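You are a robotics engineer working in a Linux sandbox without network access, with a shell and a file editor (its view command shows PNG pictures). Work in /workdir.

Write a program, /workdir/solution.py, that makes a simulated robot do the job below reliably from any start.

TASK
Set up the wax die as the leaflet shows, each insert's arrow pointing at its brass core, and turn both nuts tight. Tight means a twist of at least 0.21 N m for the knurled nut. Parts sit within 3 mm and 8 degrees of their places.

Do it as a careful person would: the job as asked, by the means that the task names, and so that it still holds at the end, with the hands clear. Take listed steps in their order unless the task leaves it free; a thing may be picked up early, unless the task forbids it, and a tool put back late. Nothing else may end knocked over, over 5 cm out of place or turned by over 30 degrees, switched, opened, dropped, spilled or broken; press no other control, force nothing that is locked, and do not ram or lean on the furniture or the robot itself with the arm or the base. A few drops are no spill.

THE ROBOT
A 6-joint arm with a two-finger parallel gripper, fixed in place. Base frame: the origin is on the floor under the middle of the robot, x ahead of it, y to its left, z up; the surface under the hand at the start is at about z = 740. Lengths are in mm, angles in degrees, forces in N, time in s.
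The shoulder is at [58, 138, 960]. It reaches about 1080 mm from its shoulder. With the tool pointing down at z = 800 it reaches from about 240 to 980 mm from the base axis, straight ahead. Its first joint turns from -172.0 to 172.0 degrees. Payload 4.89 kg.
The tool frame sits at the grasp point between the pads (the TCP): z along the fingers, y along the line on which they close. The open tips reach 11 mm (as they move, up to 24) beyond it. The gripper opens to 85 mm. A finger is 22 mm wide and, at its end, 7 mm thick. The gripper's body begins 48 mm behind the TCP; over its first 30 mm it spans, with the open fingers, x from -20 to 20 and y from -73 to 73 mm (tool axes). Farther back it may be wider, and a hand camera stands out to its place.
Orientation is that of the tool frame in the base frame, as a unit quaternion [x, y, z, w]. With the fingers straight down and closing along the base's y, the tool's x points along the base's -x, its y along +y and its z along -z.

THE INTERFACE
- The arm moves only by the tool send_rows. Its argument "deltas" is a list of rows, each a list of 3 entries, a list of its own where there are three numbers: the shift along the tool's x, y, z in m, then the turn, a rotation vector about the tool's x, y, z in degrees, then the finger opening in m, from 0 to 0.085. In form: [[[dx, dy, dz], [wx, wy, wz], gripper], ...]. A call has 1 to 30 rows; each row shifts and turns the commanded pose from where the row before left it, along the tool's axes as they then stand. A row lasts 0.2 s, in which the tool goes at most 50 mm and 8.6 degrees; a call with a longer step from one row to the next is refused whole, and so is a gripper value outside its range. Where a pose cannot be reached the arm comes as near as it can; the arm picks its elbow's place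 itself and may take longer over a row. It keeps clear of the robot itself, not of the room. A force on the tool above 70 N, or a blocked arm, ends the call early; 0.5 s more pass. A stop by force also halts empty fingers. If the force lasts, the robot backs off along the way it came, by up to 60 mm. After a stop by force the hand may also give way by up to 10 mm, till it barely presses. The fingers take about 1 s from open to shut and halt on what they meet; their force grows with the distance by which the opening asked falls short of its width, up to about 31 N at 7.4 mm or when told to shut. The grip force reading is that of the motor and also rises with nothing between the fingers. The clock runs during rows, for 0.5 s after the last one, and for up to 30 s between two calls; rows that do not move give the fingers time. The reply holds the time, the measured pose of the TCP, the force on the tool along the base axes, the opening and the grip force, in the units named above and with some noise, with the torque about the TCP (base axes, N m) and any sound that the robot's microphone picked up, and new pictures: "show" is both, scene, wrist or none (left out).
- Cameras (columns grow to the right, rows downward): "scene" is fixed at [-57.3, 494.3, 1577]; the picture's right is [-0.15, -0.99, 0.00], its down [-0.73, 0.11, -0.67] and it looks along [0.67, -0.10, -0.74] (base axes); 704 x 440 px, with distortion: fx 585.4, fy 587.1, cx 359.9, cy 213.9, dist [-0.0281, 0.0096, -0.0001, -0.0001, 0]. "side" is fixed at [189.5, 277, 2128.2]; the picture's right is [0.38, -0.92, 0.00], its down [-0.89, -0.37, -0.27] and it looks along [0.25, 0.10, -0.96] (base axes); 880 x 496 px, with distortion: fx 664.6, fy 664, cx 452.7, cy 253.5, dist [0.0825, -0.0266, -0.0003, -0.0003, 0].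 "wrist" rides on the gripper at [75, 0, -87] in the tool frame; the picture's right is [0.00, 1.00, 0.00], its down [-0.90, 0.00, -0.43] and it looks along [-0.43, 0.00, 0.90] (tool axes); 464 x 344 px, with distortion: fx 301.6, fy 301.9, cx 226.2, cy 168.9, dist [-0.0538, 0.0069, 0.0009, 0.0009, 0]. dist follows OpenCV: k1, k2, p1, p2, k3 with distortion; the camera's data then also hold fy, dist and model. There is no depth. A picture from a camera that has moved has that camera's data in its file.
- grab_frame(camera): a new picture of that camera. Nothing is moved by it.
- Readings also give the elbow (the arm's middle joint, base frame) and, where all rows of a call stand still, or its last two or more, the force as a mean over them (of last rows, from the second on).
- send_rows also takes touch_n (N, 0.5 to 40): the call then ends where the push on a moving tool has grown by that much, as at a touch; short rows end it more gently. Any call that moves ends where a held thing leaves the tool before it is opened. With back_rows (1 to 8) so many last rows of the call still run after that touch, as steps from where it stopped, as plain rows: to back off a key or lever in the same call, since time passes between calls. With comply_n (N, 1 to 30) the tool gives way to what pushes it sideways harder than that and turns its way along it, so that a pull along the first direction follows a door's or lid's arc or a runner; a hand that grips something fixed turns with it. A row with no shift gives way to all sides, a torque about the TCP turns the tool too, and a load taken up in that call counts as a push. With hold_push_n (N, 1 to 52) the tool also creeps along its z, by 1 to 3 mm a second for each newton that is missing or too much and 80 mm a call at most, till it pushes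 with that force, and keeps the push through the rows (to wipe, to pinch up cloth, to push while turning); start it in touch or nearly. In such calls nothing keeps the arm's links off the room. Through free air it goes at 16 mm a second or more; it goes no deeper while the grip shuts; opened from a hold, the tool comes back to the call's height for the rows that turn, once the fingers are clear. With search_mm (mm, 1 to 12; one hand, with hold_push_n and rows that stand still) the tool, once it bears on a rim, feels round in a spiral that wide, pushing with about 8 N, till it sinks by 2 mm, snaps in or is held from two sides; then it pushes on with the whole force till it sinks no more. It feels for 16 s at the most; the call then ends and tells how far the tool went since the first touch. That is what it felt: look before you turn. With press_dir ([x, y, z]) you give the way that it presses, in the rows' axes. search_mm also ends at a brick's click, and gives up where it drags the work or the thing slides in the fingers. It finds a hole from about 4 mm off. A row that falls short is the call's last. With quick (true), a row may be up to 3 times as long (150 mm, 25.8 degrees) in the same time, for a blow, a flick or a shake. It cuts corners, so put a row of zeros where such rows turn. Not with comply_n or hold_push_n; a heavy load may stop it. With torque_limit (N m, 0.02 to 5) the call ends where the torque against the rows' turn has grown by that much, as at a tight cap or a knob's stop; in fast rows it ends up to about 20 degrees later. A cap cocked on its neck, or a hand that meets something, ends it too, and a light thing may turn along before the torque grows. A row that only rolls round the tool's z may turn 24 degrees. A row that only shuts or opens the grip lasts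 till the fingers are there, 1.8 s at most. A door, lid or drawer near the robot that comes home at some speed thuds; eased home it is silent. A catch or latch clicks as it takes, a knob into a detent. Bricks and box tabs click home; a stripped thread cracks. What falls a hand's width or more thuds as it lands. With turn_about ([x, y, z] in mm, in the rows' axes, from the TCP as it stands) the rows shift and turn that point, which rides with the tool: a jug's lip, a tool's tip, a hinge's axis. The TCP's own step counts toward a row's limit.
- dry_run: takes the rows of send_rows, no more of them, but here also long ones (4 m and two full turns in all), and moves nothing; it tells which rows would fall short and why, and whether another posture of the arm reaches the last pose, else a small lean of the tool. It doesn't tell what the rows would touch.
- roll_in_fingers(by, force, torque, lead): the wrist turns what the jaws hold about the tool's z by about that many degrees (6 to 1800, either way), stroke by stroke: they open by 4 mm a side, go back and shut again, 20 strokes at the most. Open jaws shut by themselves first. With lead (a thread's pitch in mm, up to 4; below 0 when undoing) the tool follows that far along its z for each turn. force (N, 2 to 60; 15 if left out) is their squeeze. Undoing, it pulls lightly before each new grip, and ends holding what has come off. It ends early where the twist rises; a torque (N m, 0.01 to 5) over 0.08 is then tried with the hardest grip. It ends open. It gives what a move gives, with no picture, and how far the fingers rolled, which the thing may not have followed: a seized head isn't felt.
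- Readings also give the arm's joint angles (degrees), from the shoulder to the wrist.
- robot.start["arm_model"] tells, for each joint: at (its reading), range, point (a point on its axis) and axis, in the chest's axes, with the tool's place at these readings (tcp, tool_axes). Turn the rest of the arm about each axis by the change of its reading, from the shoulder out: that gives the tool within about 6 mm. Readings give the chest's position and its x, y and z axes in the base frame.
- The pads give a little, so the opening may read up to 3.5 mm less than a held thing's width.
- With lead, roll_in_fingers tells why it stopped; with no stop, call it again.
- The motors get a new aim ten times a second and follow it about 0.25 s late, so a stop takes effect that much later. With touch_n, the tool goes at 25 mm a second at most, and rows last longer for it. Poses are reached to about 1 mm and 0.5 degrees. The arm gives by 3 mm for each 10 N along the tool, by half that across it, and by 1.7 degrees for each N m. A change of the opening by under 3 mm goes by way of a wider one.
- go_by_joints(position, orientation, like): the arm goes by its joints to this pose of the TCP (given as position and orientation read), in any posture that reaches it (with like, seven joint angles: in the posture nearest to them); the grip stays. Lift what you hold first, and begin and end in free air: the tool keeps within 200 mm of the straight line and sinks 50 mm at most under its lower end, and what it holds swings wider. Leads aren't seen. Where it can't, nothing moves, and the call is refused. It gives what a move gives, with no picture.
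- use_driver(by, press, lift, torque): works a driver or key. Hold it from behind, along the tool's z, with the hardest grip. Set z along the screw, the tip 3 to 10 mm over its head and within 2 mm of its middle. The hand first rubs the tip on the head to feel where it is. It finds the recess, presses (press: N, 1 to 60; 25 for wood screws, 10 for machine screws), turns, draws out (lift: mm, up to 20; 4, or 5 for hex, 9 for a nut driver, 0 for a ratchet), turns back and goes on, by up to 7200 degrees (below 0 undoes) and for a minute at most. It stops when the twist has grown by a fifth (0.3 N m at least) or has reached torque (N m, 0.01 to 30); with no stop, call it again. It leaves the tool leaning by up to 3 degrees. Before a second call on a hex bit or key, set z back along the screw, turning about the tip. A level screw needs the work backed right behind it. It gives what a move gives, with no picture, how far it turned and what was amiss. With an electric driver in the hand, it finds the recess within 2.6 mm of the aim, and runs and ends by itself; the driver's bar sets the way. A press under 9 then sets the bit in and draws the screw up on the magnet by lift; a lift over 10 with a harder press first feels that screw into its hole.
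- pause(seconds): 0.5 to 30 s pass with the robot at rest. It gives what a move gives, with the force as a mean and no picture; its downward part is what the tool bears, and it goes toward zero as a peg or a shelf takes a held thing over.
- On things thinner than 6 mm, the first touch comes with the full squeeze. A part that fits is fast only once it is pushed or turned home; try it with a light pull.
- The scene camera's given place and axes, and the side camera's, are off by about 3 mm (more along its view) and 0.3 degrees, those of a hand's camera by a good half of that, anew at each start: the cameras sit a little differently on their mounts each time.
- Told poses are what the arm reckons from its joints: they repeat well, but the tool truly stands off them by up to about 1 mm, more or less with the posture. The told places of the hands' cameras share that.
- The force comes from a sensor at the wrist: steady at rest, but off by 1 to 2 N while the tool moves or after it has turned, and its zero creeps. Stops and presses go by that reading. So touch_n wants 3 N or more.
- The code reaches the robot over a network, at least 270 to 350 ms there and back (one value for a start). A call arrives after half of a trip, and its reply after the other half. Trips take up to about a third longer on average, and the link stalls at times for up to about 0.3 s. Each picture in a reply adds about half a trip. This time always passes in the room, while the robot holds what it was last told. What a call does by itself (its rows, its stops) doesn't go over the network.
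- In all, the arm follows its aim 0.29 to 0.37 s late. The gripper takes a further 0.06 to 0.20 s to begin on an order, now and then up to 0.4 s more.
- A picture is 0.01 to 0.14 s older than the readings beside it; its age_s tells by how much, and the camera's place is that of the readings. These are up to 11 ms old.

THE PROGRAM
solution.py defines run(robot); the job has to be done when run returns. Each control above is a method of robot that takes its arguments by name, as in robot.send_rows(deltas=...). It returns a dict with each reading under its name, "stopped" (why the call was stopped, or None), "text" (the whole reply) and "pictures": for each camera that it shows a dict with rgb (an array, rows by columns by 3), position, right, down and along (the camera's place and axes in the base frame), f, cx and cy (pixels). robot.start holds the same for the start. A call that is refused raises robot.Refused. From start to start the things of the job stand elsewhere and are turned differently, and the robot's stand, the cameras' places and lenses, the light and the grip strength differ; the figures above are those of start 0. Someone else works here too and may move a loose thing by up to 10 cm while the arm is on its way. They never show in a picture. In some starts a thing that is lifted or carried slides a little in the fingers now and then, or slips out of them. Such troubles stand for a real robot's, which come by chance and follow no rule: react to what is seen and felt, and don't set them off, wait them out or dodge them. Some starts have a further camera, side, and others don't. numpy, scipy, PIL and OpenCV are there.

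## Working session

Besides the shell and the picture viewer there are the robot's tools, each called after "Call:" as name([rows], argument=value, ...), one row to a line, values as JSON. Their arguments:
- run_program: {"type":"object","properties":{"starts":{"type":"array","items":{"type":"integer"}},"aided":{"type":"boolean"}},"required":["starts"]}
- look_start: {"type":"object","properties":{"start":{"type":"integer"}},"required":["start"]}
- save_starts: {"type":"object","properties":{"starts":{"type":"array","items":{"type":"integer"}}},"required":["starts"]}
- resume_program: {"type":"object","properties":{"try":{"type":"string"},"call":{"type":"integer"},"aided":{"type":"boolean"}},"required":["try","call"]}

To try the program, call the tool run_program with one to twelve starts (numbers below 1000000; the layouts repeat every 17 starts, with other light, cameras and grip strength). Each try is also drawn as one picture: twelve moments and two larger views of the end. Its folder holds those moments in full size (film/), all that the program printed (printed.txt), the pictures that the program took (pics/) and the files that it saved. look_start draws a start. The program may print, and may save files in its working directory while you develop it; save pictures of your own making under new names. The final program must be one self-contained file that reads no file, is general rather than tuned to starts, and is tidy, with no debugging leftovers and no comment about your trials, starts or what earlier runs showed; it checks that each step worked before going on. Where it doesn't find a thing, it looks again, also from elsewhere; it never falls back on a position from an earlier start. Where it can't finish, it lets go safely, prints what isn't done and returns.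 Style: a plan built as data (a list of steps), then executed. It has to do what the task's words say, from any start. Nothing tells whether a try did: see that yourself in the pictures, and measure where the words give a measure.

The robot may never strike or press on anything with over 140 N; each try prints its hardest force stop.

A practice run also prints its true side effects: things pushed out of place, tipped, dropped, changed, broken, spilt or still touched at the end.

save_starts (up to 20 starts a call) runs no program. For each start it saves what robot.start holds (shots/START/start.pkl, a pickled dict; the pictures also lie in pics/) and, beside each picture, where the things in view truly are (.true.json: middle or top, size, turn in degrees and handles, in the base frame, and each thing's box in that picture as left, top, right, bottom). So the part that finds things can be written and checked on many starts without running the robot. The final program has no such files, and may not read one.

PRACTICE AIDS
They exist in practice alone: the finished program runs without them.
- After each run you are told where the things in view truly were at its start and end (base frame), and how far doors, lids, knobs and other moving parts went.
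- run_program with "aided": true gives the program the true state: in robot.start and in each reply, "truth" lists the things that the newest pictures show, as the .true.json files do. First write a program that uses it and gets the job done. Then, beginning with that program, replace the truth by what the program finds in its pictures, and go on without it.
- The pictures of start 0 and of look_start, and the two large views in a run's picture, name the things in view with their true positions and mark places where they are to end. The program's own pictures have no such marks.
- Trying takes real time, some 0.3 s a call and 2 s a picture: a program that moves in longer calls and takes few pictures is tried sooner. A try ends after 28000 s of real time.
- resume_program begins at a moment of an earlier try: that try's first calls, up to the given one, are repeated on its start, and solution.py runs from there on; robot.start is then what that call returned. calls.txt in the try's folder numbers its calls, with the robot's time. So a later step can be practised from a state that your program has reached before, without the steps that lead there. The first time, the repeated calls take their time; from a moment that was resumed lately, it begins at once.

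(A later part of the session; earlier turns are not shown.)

```bash
cd /workdir && cat src/30_vision.py
```

```text
# ---------------------------------------------------------------- seeing

MAT_TINT = np.array([-0.60, -0.15])     # log(red / green) and log(blue / green) of the bench mat
CELL = 4.0                              # of plans of the bench


@dataclass
class Camera:
    """What has been learnt about a camera: its colour cast and how it really sits on its mount."""
    cast: np.ndarray = None
    mount: np.ndarray = field(default_factory=lambda: np.zeros(6))


class View:
    """One picture, with its geometry and its maps of colours."""

    def __init__(self, picture, camera, fingers=()):
        self.camera = camera
        self.fingers = fingers
        self.rgb = np.asarray(picture["rgb"])
        axes = np.array([picture["right"], picture["down"], picture["along"]], float).T
        self.told = pose_of(picture["position"], Rotation.from_matrix(axes).as_matrix())
        self.focus = np.array([picture["f"], picture.get("fy", picture["f"])], float)
        self.centre = np.array([picture["cx"], picture["cy"]], float)
        self.distortion = np.array(picture.get("dist", np.zeros(5)), float)
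        self.smooth = cv2.GaussianBlur(self.rgb.astype(np.float32), (0, 0), 0.8)

    @property
    def pose(self):
        return nudged(self.told, self.camera.mount)

    @property
    def eye(self):
        return self.pose[:3, 3]

    def project(self, points):
        p = local(self.pose, points)
        x, y = (np.clip(p[..., i] / np.maximum(p[..., 2], 1.0), -2, 2) for i in (0, 1))
        k1, k2, p1, p2, k3 = self.distortion
        r = x * x + y * y
        gain = 1 + r * (k1 + r * (k2 + r * k3))
        return np.stack([x * gain + 2 * p1 * x * y + p2 * (r + 2 * x * x),
                         y * gain + 2 * p2 * x * y + p1 * (r + 2 * y * y)], -1) * self.focus + self.centre

    def point_at(self, pixel, z):
        """Where the ray of a pixel meets the height z."""
        plain = ((pixel - self.centre) / self.focus).reshape(1, 1, 2)
        ray = self.pose[:3, :3] @ np.append(cv2.undistortPoints(plain, np.eye(3), self.distortion), 1)
        return self.eye + ray * (z - self.eye[2]) / min(ray[2], -0.05)

    def scale(self, point):
        """Pixels for each mm at a point."""
        return self.focus[0] / max(local(self.pose, point)[2], 1.0)

    def paint(self, canvas, points, origin=(0, 0), value=1):
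        hull = cv2.convexHull(np.round((self.project(points) - origin) * 16).astype(np.int32))
        return cv2.fillConvexPoly(canvas, hull, value, shift=4)

    def read(self, image, points):
        return sample(image, self.project(points))

    @cached_property
    def free(self):
        """1 where the picture isn't covered by the fingers."""
        free = np.zeros(self.rgb.shape[:2], np.float32)
        free[3:-3, 3:-3] = 1
        for solid in self.fingers:
            self.paint(free, solid.grown(1).corners(), value=0)
        return free

    def tint(self):
        level = np.log(self.smooth + 6)
        return level[..., ::2] - level[..., 1:2]

    def mat_cast(self):
        """The colour cast as judged from the mat."""
        tint = self.tint()
        green = (np.abs(tint - MAT_TINT) < (0.3, 0.17)).all(-1)
        return np.median(tint[green], 0) - MAT_TINT if green.sum() > 500 else np.zeros(2)

    @cached_property
    def maps(self):
        """For each material, how much each pixel looks like it, 0 to 1."""
        cast = self.mat_cast() if self.camera.cast is None else self.camera.cast
        red, blue = np.moveaxis(self.tint() - cast.astype(np.float32), -1, 0)
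        mat = ramp(red, -0.25, -0.4) * ramp(blue, 0.1, 0.02) * ramp(blue, -0.36, -0.27)
        level = np.log(self.smooth.max(-1) + 6)
        level -= np.median(level[mat > 0.5] if (mat > 0.5).sum() > 500 else level)
        grey = ramp(np.hypot(red, blue), 0.3, 0.15)
        white = ramp(np.hypot(red, blue), 0.45, 0.25) * ramp(level, 0.1, 0.35)
        span = int(7 * self.focus[0] / max(self.eye[2] - BENCH_Z - 30, 90))
        disc = cv2.getStructuringElement(cv2.MORPH_ELLIPSE, (2 * span + 1,) * 2)
        dip = cv2.morphologyEx(level, cv2.MORPH_BLACKHAT, disc)
        wood = ramp(np.hypot(red - 0.3, blue + 0.38), 0.22, 0.14)
        copper = ramp(red, 0.38, 0.48) * ramp(red + blue, -0.4, -0.25)
        shaded_copper = ramp(red, -0.3, -0.15) * ramp(blue, -0.18, -0.28) * (1 - wood)
        return {
            "mat": mat * ramp(level, -0.8, -0.5),
            "brass": ramp(blue, -0.42, -0.6) * ramp(red + blue, -0.25, -0.45),
            "copper": np.maximum.reduce([copper, white * cv2.dilate(copper, disc),
                                         shaded_copper * cv2.dilate(copper, np.ones((6 * span + 1,) * 2))]),
            "black": ramp(dip, 0.12, 0.45) * ramp(level, -0.1, -0.4) * ramp(np.abs(blue + 0.05), 0.3, 0.2),
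            "steel": grey * ramp(level, -0.3, -0.05),
            "plate": grey * ramp(level, 0.1, -0.15),
            "blue": ramp(blue, 0.1, 0.25) * ramp(red, -0.1, -0.25),
            "wood": wood,
            "white": white,
            "hole": ramp(dip, 0.15, 0.45),
            "level": level,
        }


def sample(image, pixels, how=cv2.INTER_LINEAR):
    flat = np.atleast_2d(pixels).astype(np.float32)
    flat = flat.reshape(-1, flat.shape[-2], 2)
    return cv2.remap(image, flat, None, how).reshape(pixels.shape[:-1] + image.shape[2:])


def hidden(points, eye, solids):
    """Which of the points lie behind one of the solids."""
    steps = np.r_[1.5:20:2, 22:70:4]
    path = points[:, None] + unit(eye - points)[:, None] * steps[:, None]
    result = np.zeros(len(points), bool)
    for solid in solids:
        if solid.distance(points).min() < 50:
            result |= (solid.distance(path) < -0.6).any(1)
    return result


def match_edges(thing, view, reach, others=(), top_only=False):
    """Seeks each edge of a thing across its line in the picture, up to `reach` mm either way.

    Gives the edge points in the thing's frame, the pixels found, the directions of search,
    the weights of the points and how distinct each edge is.
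    """
    points, along, weight = thing.edges(view.eye, top_only)
    weight = weight * (view.read(view.free, points) > 0.99)
    weight *= ~hidden(points, view.eye, list(others) + (thing.solids() if len(thing.kind.solids) > 1 else []))
    pixels = view.project(points)
    across = unit(view.project(points + 0.1 * along) - pixels)[:, ::-1] * (1, -1)
    reach = max(2.0, reach * view.scale(thing.middle))
    steps = np.arange(-round(2 * reach) - 3, round(2 * reach) + 4) / 2
    profile = sample(view.smooth, pixels[:, None] + across[:, None] * steps[:, None], cv2.INTER_CUBIC)
    slope = np.linalg.norm(profile[:, 4:] - profile[:, :-4], axis=2)
    before, at, after = slope[:, :-2], slope[:, 1:-1], slope[:, 2:]
    steps = steps[3:-3]
    peaks = at * (at >= before) * (at >= after)
    best = np.arange(len(points)), (np.sqrt(peaks) * np.exp(-0.5 * (steps / reach) ** 2)).argmax(1)
    bend = np.maximum(2 * at[best] - before[best] - after[best], 1e-6)
    offset = steps[best[1]] + np.clip((after[best] - before[best]) / bend, -1, 1) / 4
    distinct = ramp(peaks[best] / np.sqrt(np.abs(profile).mean((1, 2)) + 10), 0.4, 1.4)
    return local(thing.pose, points), pixels + across * offset[:, None], across, weight, distinct


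def fit(thing, views, slack, reaches=(2.5, 1.5, 0.8), others=(), top_only=False, camera=None):
    """The thing, moved so that its edges lie on those in the views.

    `slack` tells how far it may be expected to shift along and turn about its own axes.
    With `camera`, that camera's seat on its mount is fitted too.
    """
    spread = np.r_[slack, (1.5, 1.5, 2.5, 0.2, 0.2, 0.2) if camera else ()]
    state = np.r_[np.zeros(6), camera.mount if camera else ()] / spread

    def posed(values):
        if camera:
            camera.mount = values[6:] * spread[6:]
        return nudged(thing.pose, values[:6] * spread[:6])

    def misses(values, matches):
        pose = posed(values)
        return np.concatenate([((view.project(apply(pose, points)) - found) * across).sum(1)
                               for view, (points, found, across, _, _) in zip(views, matches)])

    for reach in reaches:
        current = thing.moved_to(posed(state))
        matches = [match_edges(current, view, reach, others, top_only) for view in views]
        weight = np.concatenate([m[3] * m[4] for m in matches])
        tolerance = max(0.5, 0.4 * reach * np.mean([view.scale(thing.middle) for view in views]))
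        for _ in range(3):
            miss = misses(state, matches)
            slopes = np.array([misses(state + 1e-3 * e, matches) - miss for e in np.eye(len(state))]) / 1e-3
            trust = weight / (1 + (miss / tolerance) ** 2) / (2 * tolerance) ** 2
            state = state - np.linalg.solve((slopes * trust) @ slopes.T + np.eye(len(state)),
                                            (slopes * trust) @ miss + state)
    return thing.moved_to(posed(state))


def likeness(thing, view, spots):
    """How well the colours of a view suit the thing with its middle at each of the spots."""
    kind = thing.kind
    scale = view.scale(thing.middle)
    rim = max(2, round(2.5 * scale))
    origin = view.project(thing.middle)
    outlines = [solid.corners() for solid in thing.solids()]
    if kind is NUT and thing.tilt < 30:     # its flanks mirror the mat
        outlines = [np.split(outlines[0], 2)[1]]
    half = int(min(np.abs(view.project(np.vstack(outlines)) - origin).max(), 300)) + rim + 2
    body = np.zeros((2 * half + 1,) * 2, np.float32)
    for outline in outlines:
        view.paint(body, outline, origin - half)
    surround = cv2.dilate(body, cv2.getStructuringElement(cv2.MORPH_ELLIPSE, (2 * rim + 1,) * 2)) - body
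    holes = np.zeros_like(body)
    if kind in (NUT, UPPER_HALF) and thing.shows_top(view.eye):
        for mark in kind.marks:
            if np.ptp(mark[:, 0]) < 12:
                view.paint(holes, thing.on_top(0.7 * mark + 0.3 * mark.mean(0)), origin - half)
            view.paint(body, thing.on_top(mark), origin - half, 0)
    pixels = np.clip(view.project(spots), 0, view.rgb.shape[1::-1])
    corner = np.floor(pixels.reshape(-1, 2).min(0))
    size = tuple(int(s) for s in np.ptp(pixels.reshape(-1, 2), axis=0) + 2 * half + 3)

    def share(image, region):
        window = cv2.warpAffine(image, np.c_[np.eye(2), half - corner], size)
        total = cv2.matchTemplate(window, region, cv2.TM_CCORR)
        return np.clip(sample(total, pixels - corner) / max(region.sum(), 1), 0, 1)

    colour = view.maps[kind.colour] * view.free
    result = share(colour, body) / np.maximum(share(view.free, body), 0.4) * (1 - share(colour, surround))
    return result * np.sqrt(share(view.maps["hole"], holes)) if holes.any() else result


def with_arrow(insert, views):
    """The insert, turned over within its own outline so that its arrow is where the views show it."""
    def evidence(thing):
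        arrow = INSERT.marks[0]
        inside = np.array([w for w in product(range(1, 7), repeat=3) if sum(w) == 8]) / 8 @ arrow
        total = 0.0
        for view in views:
            facing = max(0.0, unit(view.eye - thing.middle) @ thing.pose[:3, 2] - 0.1)
            points = thing.on_top(inside)
            total += facing * np.mean((view.read(view.maps["white"], points) - 0.25) * view.read(view.free, points))
        return total

    turns = (0 * EZ, 180 * EX, 180 * EY, 180 * EZ)
    return max((insert.moved_to(insert.pose @ pose_of(rotation=turn(t))) for t in turns), key=evidence)


def has_funnel(thing, views):
    """Whether the top of a brass part is hollow, as the bush's is, or flat, as a core's."""
    points = thing.on_top(np.vstack([circle(0, 0, d) for d in (3, 6, 9, 12)]))
    swings = [np.std(view.read(view.maps["level"], points)) + 2 * np.std(view.read(view.tint(), points)[:, 0])
              for view in views]
    return np.median(swings) > 0.1


def edge_support(thing, views, others=(), top_only=False):
    """The share of a thing's edges that the views show in their places."""
    shares = []
    for view in views:
        points, found, _, weight, distinct = match_edges(thing, view, 1.5, others, top_only)
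        miss = np.linalg.norm(view.project(apply(thing.pose, points)) - found, axis=1)
        allowed = max(1.0, 0.6 * view.scale(thing.middle))
        shares.append((weight * distinct * ramp(miss, 2 * allowed, allowed)).sum() / max(weight.sum(), 3))
    return np.mean(shares)


def judged(thing, views, others=()):
    """The thing with its score: how far the views bear out its edges and its colours."""
    score = float(np.mean([np.sqrt(edge_support(thing, [view], others))
                           * likeness(thing, view, thing.middle[None])[0] for view in views]))
    if thing.kind in (CORE, BUSH) and thing.tilt < 30 and has_funnel(thing, views) != (thing.kind is BUSH):
        score *= 0.5
    return Thing(thing.kind, thing.pose, thing.sunk, score)


def surface_under(spots, solids):
    """Height of the bench, or of the highest of the solids, under each of the spots."""
    heights = np.full(spots.shape[:-1], BENCH_Z)
    for solid in solids:
        inside = solid.distance(spots * (1, 1, 0) + solid.pose[2, 3] * EZ) < 0
        heights = np.where(inside, np.maximum(heights, solid.top), heights)
    return heights


def recognise(kind, guess, views, floors, others=(), radius=25.0):
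    """The likeliest pose of a part near a guess.

    `floors` maps each solid that it may rest on to the depth of that solid's holes.
    """
    offsets = np.arange(-radius, radius + 1)
    grid = np.stack(np.meshgrid(offsets, offsets, [0.0]), -1)[:, :, 0]
    surface = surface_under(guess + grid, floors)
    rests = [(level, 0.0) for level in np.unique(surface)]
    rests += [(solid.top, depth) for solid, depth in floors.items() if depth and solid.top in surface]

    def best_of(tumbles):
        trials = []
        for tumble, (level, sunk) in product(tumbles, rests):
            on_end = abs(turn(tumble)[2, 2]) > 0.99
            if sunk and (not on_end or kind in (NUT, UPPER_HALF)):
                continue
            step = 360 if on_end and kind.is_round else 4 if kind is UPPER_HALF else 15
            for yaw in range(0, 360 if kind is BUSH else 180, step):
                thing = Thing(kind, pose_of((*guess[:2], 0), turn(yaw * EZ) @ turn(tumble)), sunk)
                thing.pose[2, 3] = level - sunk - thing.lowest()
                scores = np.mean([likeness(thing, view, thing.middle + grid) for view in views], 0)
                scores *= surface == level
                shift = grid.reshape(-1, 3)[scores.argmax()]
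                trials.append((Thing(kind, shifted(thing.pose, shift), sunk, scores.max()), on_end))
        results = []
        for thing, on_end in sorted(trials, key=lambda t: -t[0].score)[:3]:
            if kind is INSERT:
                thing = with_arrow(thing, views)
            lean = 0.3 if on_end else 8
            slack = (3, 3, 1 if on_end else 3, lean, lean, 0.1 if kind.is_round else 8)
            results.append(judged(fit(thing, views, slack, (3, 2, 1.5, 0.8), others), views, others))
        return max(results, key=lambda t: t.score)

    upright = best_of([0 * EZ])
    if upright.score > 0.7 or not kind.tumbles:
        return upright
    tumbled = best_of(kind.tumbles)
    return tumbled if tumbled.score > upright.score + 0.05 else upright


def sightings(view, material, least, most, height):
    """Places, at a height over the bench, of the patches of a material with an area in the given range."""
    mask = (view.maps[material] * view.free > 0.5).astype(np.uint8)
    _, _, stats, middles = cv2.connectedComponentsWithStats(cv2.morphologyEx(mask, cv2.MORPH_OPEN, np.ones((2, 2))))
    places = [view.point_at(middle, BENCH_Z + height) for middle in middles[1:]]
    return [place for place, area in zip(places, stats[1:, cv2.CC_STAT_AREA])
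            if least < area / view.scale(place) ** 2 < most]


def bench_grid(middle, extent):
    steps = np.arange(-extent, extent, CELL)
    return np.stack(np.meshgrid(middle[0] + steps, middle[1] + steps, [BENCH_Z]), -1)[:, :, 0]


def plan_of(views, material, grid):
    """How much each point of a grid looks like a material, over the views that show it."""
    seen = sum(view.read(view.free, grid) for view in views)
    return sum(view.read(view.maps[material] * view.free, grid) for view in views) / np.maximum(seen, 1)


def mat_outline(views, middle):
    grid = bench_grid(middle, 760)
    mask = cv2.morphologyEx((plan_of(views, "mat", grid) > 0.5).astype(np.uint8), cv2.MORPH_OPEN, np.ones((9, 9)))
    return cv2.convexHull(grid[mask > 0][:, :2].astype(np.float32))


def find_pattern(views, patches, yaws, middle, extent):
    """Seeks a pattern of oblong patches of colour on the bench; gives its score and pose.

    A patch is (material, height, outer size, inner size left out, offset across).
    """
    grid = bench_grid(middle, extent)
    plans = [plan_of(views, material, grid + height * EZ) for material, height, *_ in patches]
    best = (0.0, np.eye(4))
    for yaw in yaws:
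        scores = 1.0
        for plan, (_, _, outer, inner, offset) in zip(plans, patches):
            n = int((np.hypot(*outer) / 2 + abs(offset)) / CELL) + 1
            cells = np.stack(np.meshgrid(*[np.arange(-n, n + 1) * CELL] * 2), -1)
            spans = 2 * np.abs(cells @ turn(yaw * EZ)[:2, :2] - (0, offset))
            kernel = ((spans < outer).all(-1) & ~(spans < inner).all(-1)).astype(np.float32)
            scores = scores * cv2.filter2D(plan, -1, kernel / kernel.sum(), borderType=cv2.BORDER_CONSTANT)
        if scores.max() > best[0]:
            best = (scores.max(), pose_of(grid.reshape(-1, 3)[scores.argmax()], turn(yaw * EZ)))
    return best


DIE_PATTERN = (("steel", 30, (160, 50), (0, 0), 0), ("plate", 8, (216, 92), (160, 50), 0),
               ("mat", 4, (280, 160), (240, 120), 0))
BLOCK_PATTERN = (("wood", 18, (210, 104), (0, 0), 0), ("mat", 9, (260, 154), (226, 120), 0))
LEAFLET_PATTERN = (("white", 0, (LEAFLET_WIDTH, 16), (0, 0), 8), ("mat", 0, (LEAFLET_WIDTH, 16), (0, 0), -8))
```

```bash
cd /workdir && cat src/40_arm.py src/50_bench.py
```

```text
# ---------------------------------------------------------------- the arm

JOINT_MARGINS = np.array([8, 8, -1, 16, 8, 8, 10])


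class Arm:
    """Moves the tool to poses in the base frame and keeps the latest reading."""

    def __init__(self, robot):
        self.robot = robot
        self.reading = robot.start
        self.opening = 85.0
        self.model = {key: np.array(value, float) for key, value in robot.start["arm_model"].items()}
        self.chest = pose_of(robot.start["chest position"], np.array(robot.start["chest axes"]).T)
        self.home = pose_of(self.model["tcp"], Rotation.from_matrix(self.model["tool_axes"].T).as_matrix())

    @property
    def pose(self):
        return pose_of(self.reading["position"], Rotation.from_quat(self.reading["orientation"]).as_matrix())

    @property
    def force(self):
        return np.array(self.reading.get("mean force") or self.reading["ft_force"])

    def outward(self, point):
        """Level direction from the first joint to a point."""
        return unit((point - apply(self.chest, self.model["point"][0])) * (1, 1, 0))

    def posture(self, pose):
        """Joint angles and joint places for a pose, or None if it is out of reach."""
        model, goal = self.model, inv(self.chest) @ pose
        change = np.zeros(len(model["at"]))
        change[0] = wrap(bearing(goal[:3, 3] - model["point"][0]) - bearing(model["tcp"] - model["point"][0]))
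        change[-1] = change[0] - yaw_and_lean(goal[:3, :3])[0] + yaw_and_lean(self.home[:3, :3])[0]
        for _ in range(30):
            frame, axes, places = np.eye(4), [], []
            for axis, point, amount in zip(model["axis"], model["point"], change):
                axes.append(frame[:3, :3] @ axis)
                places.append(apply(frame, point))
                rotation = turn(axis * amount)
                frame = frame @ pose_of(point - rotation @ point, rotation)
            tool = frame @ self.home
            miss = np.r_[(goal - tool)[:3, 3] / 300, np.radians(rotvec_of(goal[:3, :3] @ tool[:3, :3].T))]
            if np.abs(miss).max() < 1e-3:
                centre = model["range"].mean(1)
                return centre + wrap(model["at"] + change - centre), apply(self.chest, places)
            slopes = np.c_[np.cross(axes, tool[:3, 3] - places) / 300, axes]
            step = np.degrees(slopes @ np.linalg.solve(slopes.T @ slopes + 1e-3 * np.eye(6), miss))
            change += step / max(1, np.abs(step).max() / 20)
        return None

    def reaches(self, pose, caution=1.0):
        """Whether a pose lies within the joints' ranges, with the wrist well above the bench."""
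        posture = self.posture(pose)
        if posture is None:
            return False
        angles, places = posture
        low, high = self.model["range"].T
        room = np.minimum(angles - low, high - angles)
        return bool((room > caution * JOINT_MARGINS).all() and 25 < angles[5] < 155
                    and places[3:, 2].min() > BENCH_Z + 120)

    def path(self, start, goal, pace=45.0):
        """Poses row by row on the straight way; the hand turns the way round that its last joint allows."""
        ends = []
        for pose in (start, goal):
            yaw, lean = yaw_and_lean(pose[:3, :3])
            ahead = bearing(self.outward(pose[:3, 3])) - 11
            ends.append(np.r_[pose[:3, 3], ahead + wrap(yaw - ahead), lean])
        span = ends[1] - ends[0]
        rows = int(max(np.linalg.norm(span[:3]) / pace, (abs(span[3]) + np.linalg.norm(span[4:])) / 8)) + 1
        stations = np.linspace(*ends, rows + 1)[1:]
        return [pose_of(s[:3], hand_rotation(s[3], s[4:])) for s in stations]

    def move(self, *goals, pace=45.0, still=1, **options):
        """Goes through the goals at `pace` mm a row. Gives the reason for a stop, or None."""
        rows, pose = [], self.pose
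        for goal in goals:
            for station in self.path(pose, goal, pace):
                step = inv(pose) @ station
                step = np.round(np.r_[step[:3, 3], rotvec_of(step[:3, :3])], 1)
                pose = nudged(pose, step)
                rows.append(step)
        rows += [np.zeros(6)] * still
        for first in range(0, len(rows), 30):
            deltas = [[(row[:3] / 1000).tolist(), row[3:].tolist(), self.opening / 1000]
                      for row in rows[first:first + 30]]
            self.reading = self.robot.send_rows(deltas=deltas, **options)
            if self.reading["stopped"]:
                break
        return self.reading["stopped"]

    def move_freely(self, *goals, **options):
        stopped = self.move(*goals, **options)
        if stopped:
            raise Trouble(f"a move was cut short ({stopped})")

    def lower(self, depth, pace, touch):
        """Goes straight down; tells whether something was met."""
        return bool(self.move(shifted(self.pose, -depth * EZ), pace=pace, still=0, touch_n=touch))

    def lift(self, height, pace=10.0):
        self.move_freely(shifted(self.pose, height * EZ), pace=pace, still=0)

    def grip(self, opening, still=3):
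        self.opening = float(np.clip(opening, 0, 85))
        self.move(still=still)

    def settle(self, goal, point=np.zeros(3)):
        """Trims the pose till a point of the tool is at the goal's, as near as the arm's steps allow."""
        for _ in range(4):
            pose = self.pose
            twist = rotvec_of(goal[:3, :3] @ pose[:3, :3].T)
            twist *= 0.8 * (np.abs(twist) > 0.35)
            rotation = turn(twist) @ pose[:3, :3]
            miss = apply(goal, point) - apply(pose_of(pose[:3, 3], rotation), point)
            shift = np.round(miss) * (np.abs(miss) > (0.56, 0.56, 1.0))
            if not (twist.any() or shift.any()):
                return
            self.move_freely(pose_of(pose[:3, 3] + shift, rotation), pace=5)


# ---------------------------------------------------------------- what is where, and how to get at it

CRUISE_Z = BENCH_Z + 78     # nothing on the mat stands higher than this, less a margin
BELIEVED = 0.42             # score from which a part counts as recognised


@dataclass
class Grasp:
    hand: np.ndarray        # pose of the tool at the part
    part: Thing
    width: float
    opening: float
    gap: float              # between the fingertips and what the part rests on
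    cost: float = 0.0
    stand: np.ndarray = None    # pose to stand the part in first, where it can't go straight to its seat


class Bench:
    """The things on the bench as last seen, and the planning of poses among them."""

    def __init__(self, arm, die, leaflet):
        self.arm = arm
        self.die = die
        self.leaflet = leaflet
        self.block = None
        self.mat = None
        self.loose = []
        self.fitted = []
        self.clutter = []

    @property
    def facing(self):
        """The yaw at which the hand camera looks toward the leaflet."""
        return bearing(self.die.pose[:3, 1])

    def floors(self):
        floors = dict.fromkeys(self.die.solids()[:2], 0)
        floors.update({part.solids()[0]: 0 for part in self.fitted if part.kind is UPPER_HALF})
        if self.block:
            floors[self.block.solids()[0]] = BLOCK_HOLE_DEPTH
        return floors

    def fixtures(self):
        return [solid for thing in (self.die, self.block, *self.fitted) if thing for solid in thing.solids()]

    def obstacles(self, without=None):
        parts = [solid for part in self.loose if part is not without for solid in part.solids()]
        return self.fixtures() + [solid.at(self.leaflet) for solid in LEAFLET_SOLIDS] + parts + self.clutter

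    def inside_mat(self, point):
        """How far a point lies within the mat's outline."""
        return cv2.pointPolygonTest(self.mat, (float(point[0]), float(point[1])), True)

    def forget(self, point, radius=12.0):
        self.loose = [part for part in self.loose if apart(part.pose, pose_of(point)) > radius]
        self.clutter = [solid for solid in self.clutter if apart(solid.pose, pose_of(point)) > radius + 8]

    def note(self, part):
        self.forget(part.middle)
        self.loose.append(part)

    def strain(self, hand):
        """A cost for hand poses that lean or that turn the camera toward the leaflet."""
        yaw, lean = yaw_and_lean(hand[:3, :3])
        return (wrap(yaw - self.facing) / 70) ** 2 + np.linalg.norm(lean) / 10 + (np.linalg.norm(lean) / 30) ** 2

    def viewpoint(self, target, mount, yaw, distance, slant):
        """A hand pose from which the camera sees a target about `slant` degrees from straight above."""
        obstacles = self.obstacles() + [Solid((5000, 5000, 70), (0, 0, BENCH_Z))]
        sideways = np.cross(self.arm.outward(target), EZ)
        options = product((0, -20, 20, -40, 40), range(0, 51, 6), (0, 25, 50, 100))
        for swerve, lean, extra in sorted(options, key=lambda o: abs(o[0]) / 2 + o[1] + o[2] / 3):
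            rotation = hand_rotation(yaw + swerve, sideways * lean)
            sight = turn(-max(slant - lean, 10) * EY) @ EZ
            hand = pose_of(target - rotation @ (mount + sight * (distance + extra)), rotation)
            if clearance(apply(hand, hand_points(85)), obstacles) > 15 and self.arm.reaches(hand):
                return hand
        raise Trouble(f"the place {np.round(target[:2])} can't be looked at")

    def route(self, goal, load=np.empty((0, 3))):
        """Waypoints to a goal: up, across, down; by way of the open front of the bench if need be."""
        points = np.vstack([hand_points(85), hand_points(round(self.arm.reading["opening"])), load])
        tall = [solid.at(self.leaflet) for solid in LEAFLET_SOLIDS]

        def raised(pose):
            return shifted(pose, max(0, CRUISE_Z - apply(pose, points)[:, 2].min()) * EZ)

        def room(way):
            stations = [s for a, b in zip(way, way[1:]) for s in self.arm.path(a, b, 30)]
            if not all(self.arm.reaches(s, caution=0.2) for s in stations[::2]):
                return -np.inf
            swept = np.vstack([apply(s, points) for s in stations])
            return min(clearance(swept, tall, 12), swept[:, 2].min() - CRUISE_Z + 18)

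        start, end = raised(self.arm.pose), raised(goal)
        front = -self.die.pose[:3, 1] * (1, 1, 0)
        ways = [[start, end]] + [[start, shifted(start, by), shifted(end, by), end]
                                 for by in (30 * EZ, 60 * front + 20 * EZ, 140 * front + 30 * EZ)]
        way = next((w for w in ways if room(w) >= 12), None) or max(ways, key=room)
        return way + [goal]

    def placing(self, in_hand, width, poses, least=0.5, without=None):
        """The cheapest (cost, hand pose) that brings a held part to one of the poses, or None."""
        obstacles = self.obstacles(without) + [Solid((5000, 5000, 20), (0, 0, BENCH_Z - 10))]
        points = np.vstack([hand_points(width), hand_points(width + 5)])
        options = []
        for pose in poses:
            hand = pose @ inv(in_hand)
            room = clearance(apply(hand, points), obstacles, 4)
            if room > least:
                options.append((self.strain(hand) + 3 * (4 - room), hand))
        options.sort(key=lambda option: option[0])
        return next((o for o in options if self.arm.reaches(o[1]) and self.arm.reaches(shifted(o[1], 80 * EZ))), None)

    def grasps(self, part, pitches):
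        """The grasps of a part that leave the fingers room, cheapest first."""
        kind, upright = part.kind, part.tilt < 12
        floor = float(surface_under(part.middle, self.floors()))
        obstacles = [s for s in self.obstacles(part) if s.corners()[:, 2].max() > floor + 1]
        if not kind.is_round:
            ways = [(side * part.pose[:3, i], kind.size[i]) for i in (0, 1) for side in (1, -1)
                    if kind.size[i] < 70 and abs(part.pose[2, i]) < 0.6]
        elif upright or part.tilt > 168:
            ways = [(part.pose[:3, :3] @ turn(a * EZ) @ EY, kind.size[0]) for a in range(0, 360, 10)]
        else:
            ways = [(side * unit(np.cross(part.pose[:3, 2], EZ)), kind.size[0]) for side in (1, -1)]
        ends = [part]
        if kind.reversible and part.tilt > 60:
            ends.append(part.moved_to(part.pose @ pose_of(rotation=turn(180 * EX))))
        along = kind.height / 2 - kind.bite + 6 if upright else min(kind.height / 2 - 6, 7)
        if part.tilt > 135 and kind is not BUSH:
            along = -2
        result = []
        for end, (closing, width), pitch in product(ends, ways, pitches):
            across = unit(np.cross(closing, -EZ))
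            rotation = turn(pitch * closing) @ np.c_[across, closing, np.cross(across, closing)]
            hold = apply(end.pose, (0, -1.5 * (kind is INSERT and width > 15 and upright), along))
            low_side = -np.sign(rotation[2, 0]) * (pitch != 0)
            for aside, deep in ((0, 6), (3, 6), (5, 5), (7, 4), (8, 3), (8.7, 2.3), (9.3, 1.8)):
                hand = pose_of(hold - rotation @ (low_side * aside, 0, tip_reach(width) - deep), rotation)
                gap = apply(hand, hand_points(width))[:, 2].min() - floor
                if gap > 0.6:
                    break
            else:
                continue
            for spare in (12, 6):
                points = apply(hand, np.vstack([hand_points(width), hand_points(width + spare)]))
                room = clearance(points, obstacles, 7)
                if room > 1.2:
                    cost = self.strain(hand) + (7 - room) ** 2 / 3 + (12 - spare) / 4 + aside / 4
                    result.append(Grasp(hand, end, width, width + spare, gap, cost))
        return sorted(result, key=lambda grasp: grasp.cost)

    def reachable(self, grasp):
        return self.arm.reaches(grasp.hand) and self.arm.reaches(shifted(grasp.hand, 80 * EZ), caution=0.6)

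    def direct_grasp(self, part, seats):
        """A grasp from straight above with which the part can go right to its seat, or None."""
        for grasp in self.grasps(part, [0]) if part.tilt < 12 else ():
            if self.reachable(grasp) and self.placing(inv(grasp.hand) @ part.pose, grasp.width, seats, without=part):
                return grasp
        return None

    def staging_grasp(self, part, spot):
        """A grasp with which the part can be stood, or at least turned further upright, on a free spot."""
        best = None
        for grasp in self.grasps(part, range(-60, 61, 10)):
            if best and grasp.cost >= best.cost:
                break
            if not self.reachable(grasp):
                continue
            held, closing = grasp.part, grasp.hand[:3, 1]
            turns = [swing(held.pose[:3, 2], EZ)] if held.tilt < 120 else [
                swing(held.pose[:3, 2], side * np.cross(closing, EZ)) for side in (1, -1)]
            poses = [pose for t in turns for pose in resting_poses(held, turn(t) @ held.pose[:3, :3], spot)]
            in_hand = inv(grasp.hand) @ held.pose
            placing = self.placing(in_hand, grasp.width, poses, without=part)
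            if placing:
                grasp.cost, grasp.stand = grasp.cost + placing[0], placing[1] @ in_hand
                if best is None or grasp.cost < best.cost:
                    best = grasp
                if part.tilt < 12:
                    break
        return best

    def free_spots(self):
        """Spots on the mat in easy reach with room around them, the best first."""
        obstacles = self.obstacles()
        spots = apply(self.die.pose, list(product(range(-300, 301, 30), range(-300, -89, 30), [0])))
        spots[:, 2] = BENCH_Z

        def merit(spot):
            room = min(clearance(spot[None], obstacles, 130), self.inside_mat(spot))
            return room - abs(np.hypot(*spot[:2]) - 620) / 5 - apart(pose_of(spot), self.die.pose) / 20

        return sorted(spots, key=merit, reverse=True)


def resting_poses(part, rotation, spot):
    """Poses, at all yaws, in which a part so tilted touches the bench at a spot."""
    position = spot - part.moved_to(pose_of(rotation=rotation)).lowest() * EZ
    return [pose_of(position, turn(yaw * EZ) @ rotation) for yaw in range(0, 360, 20)]
```

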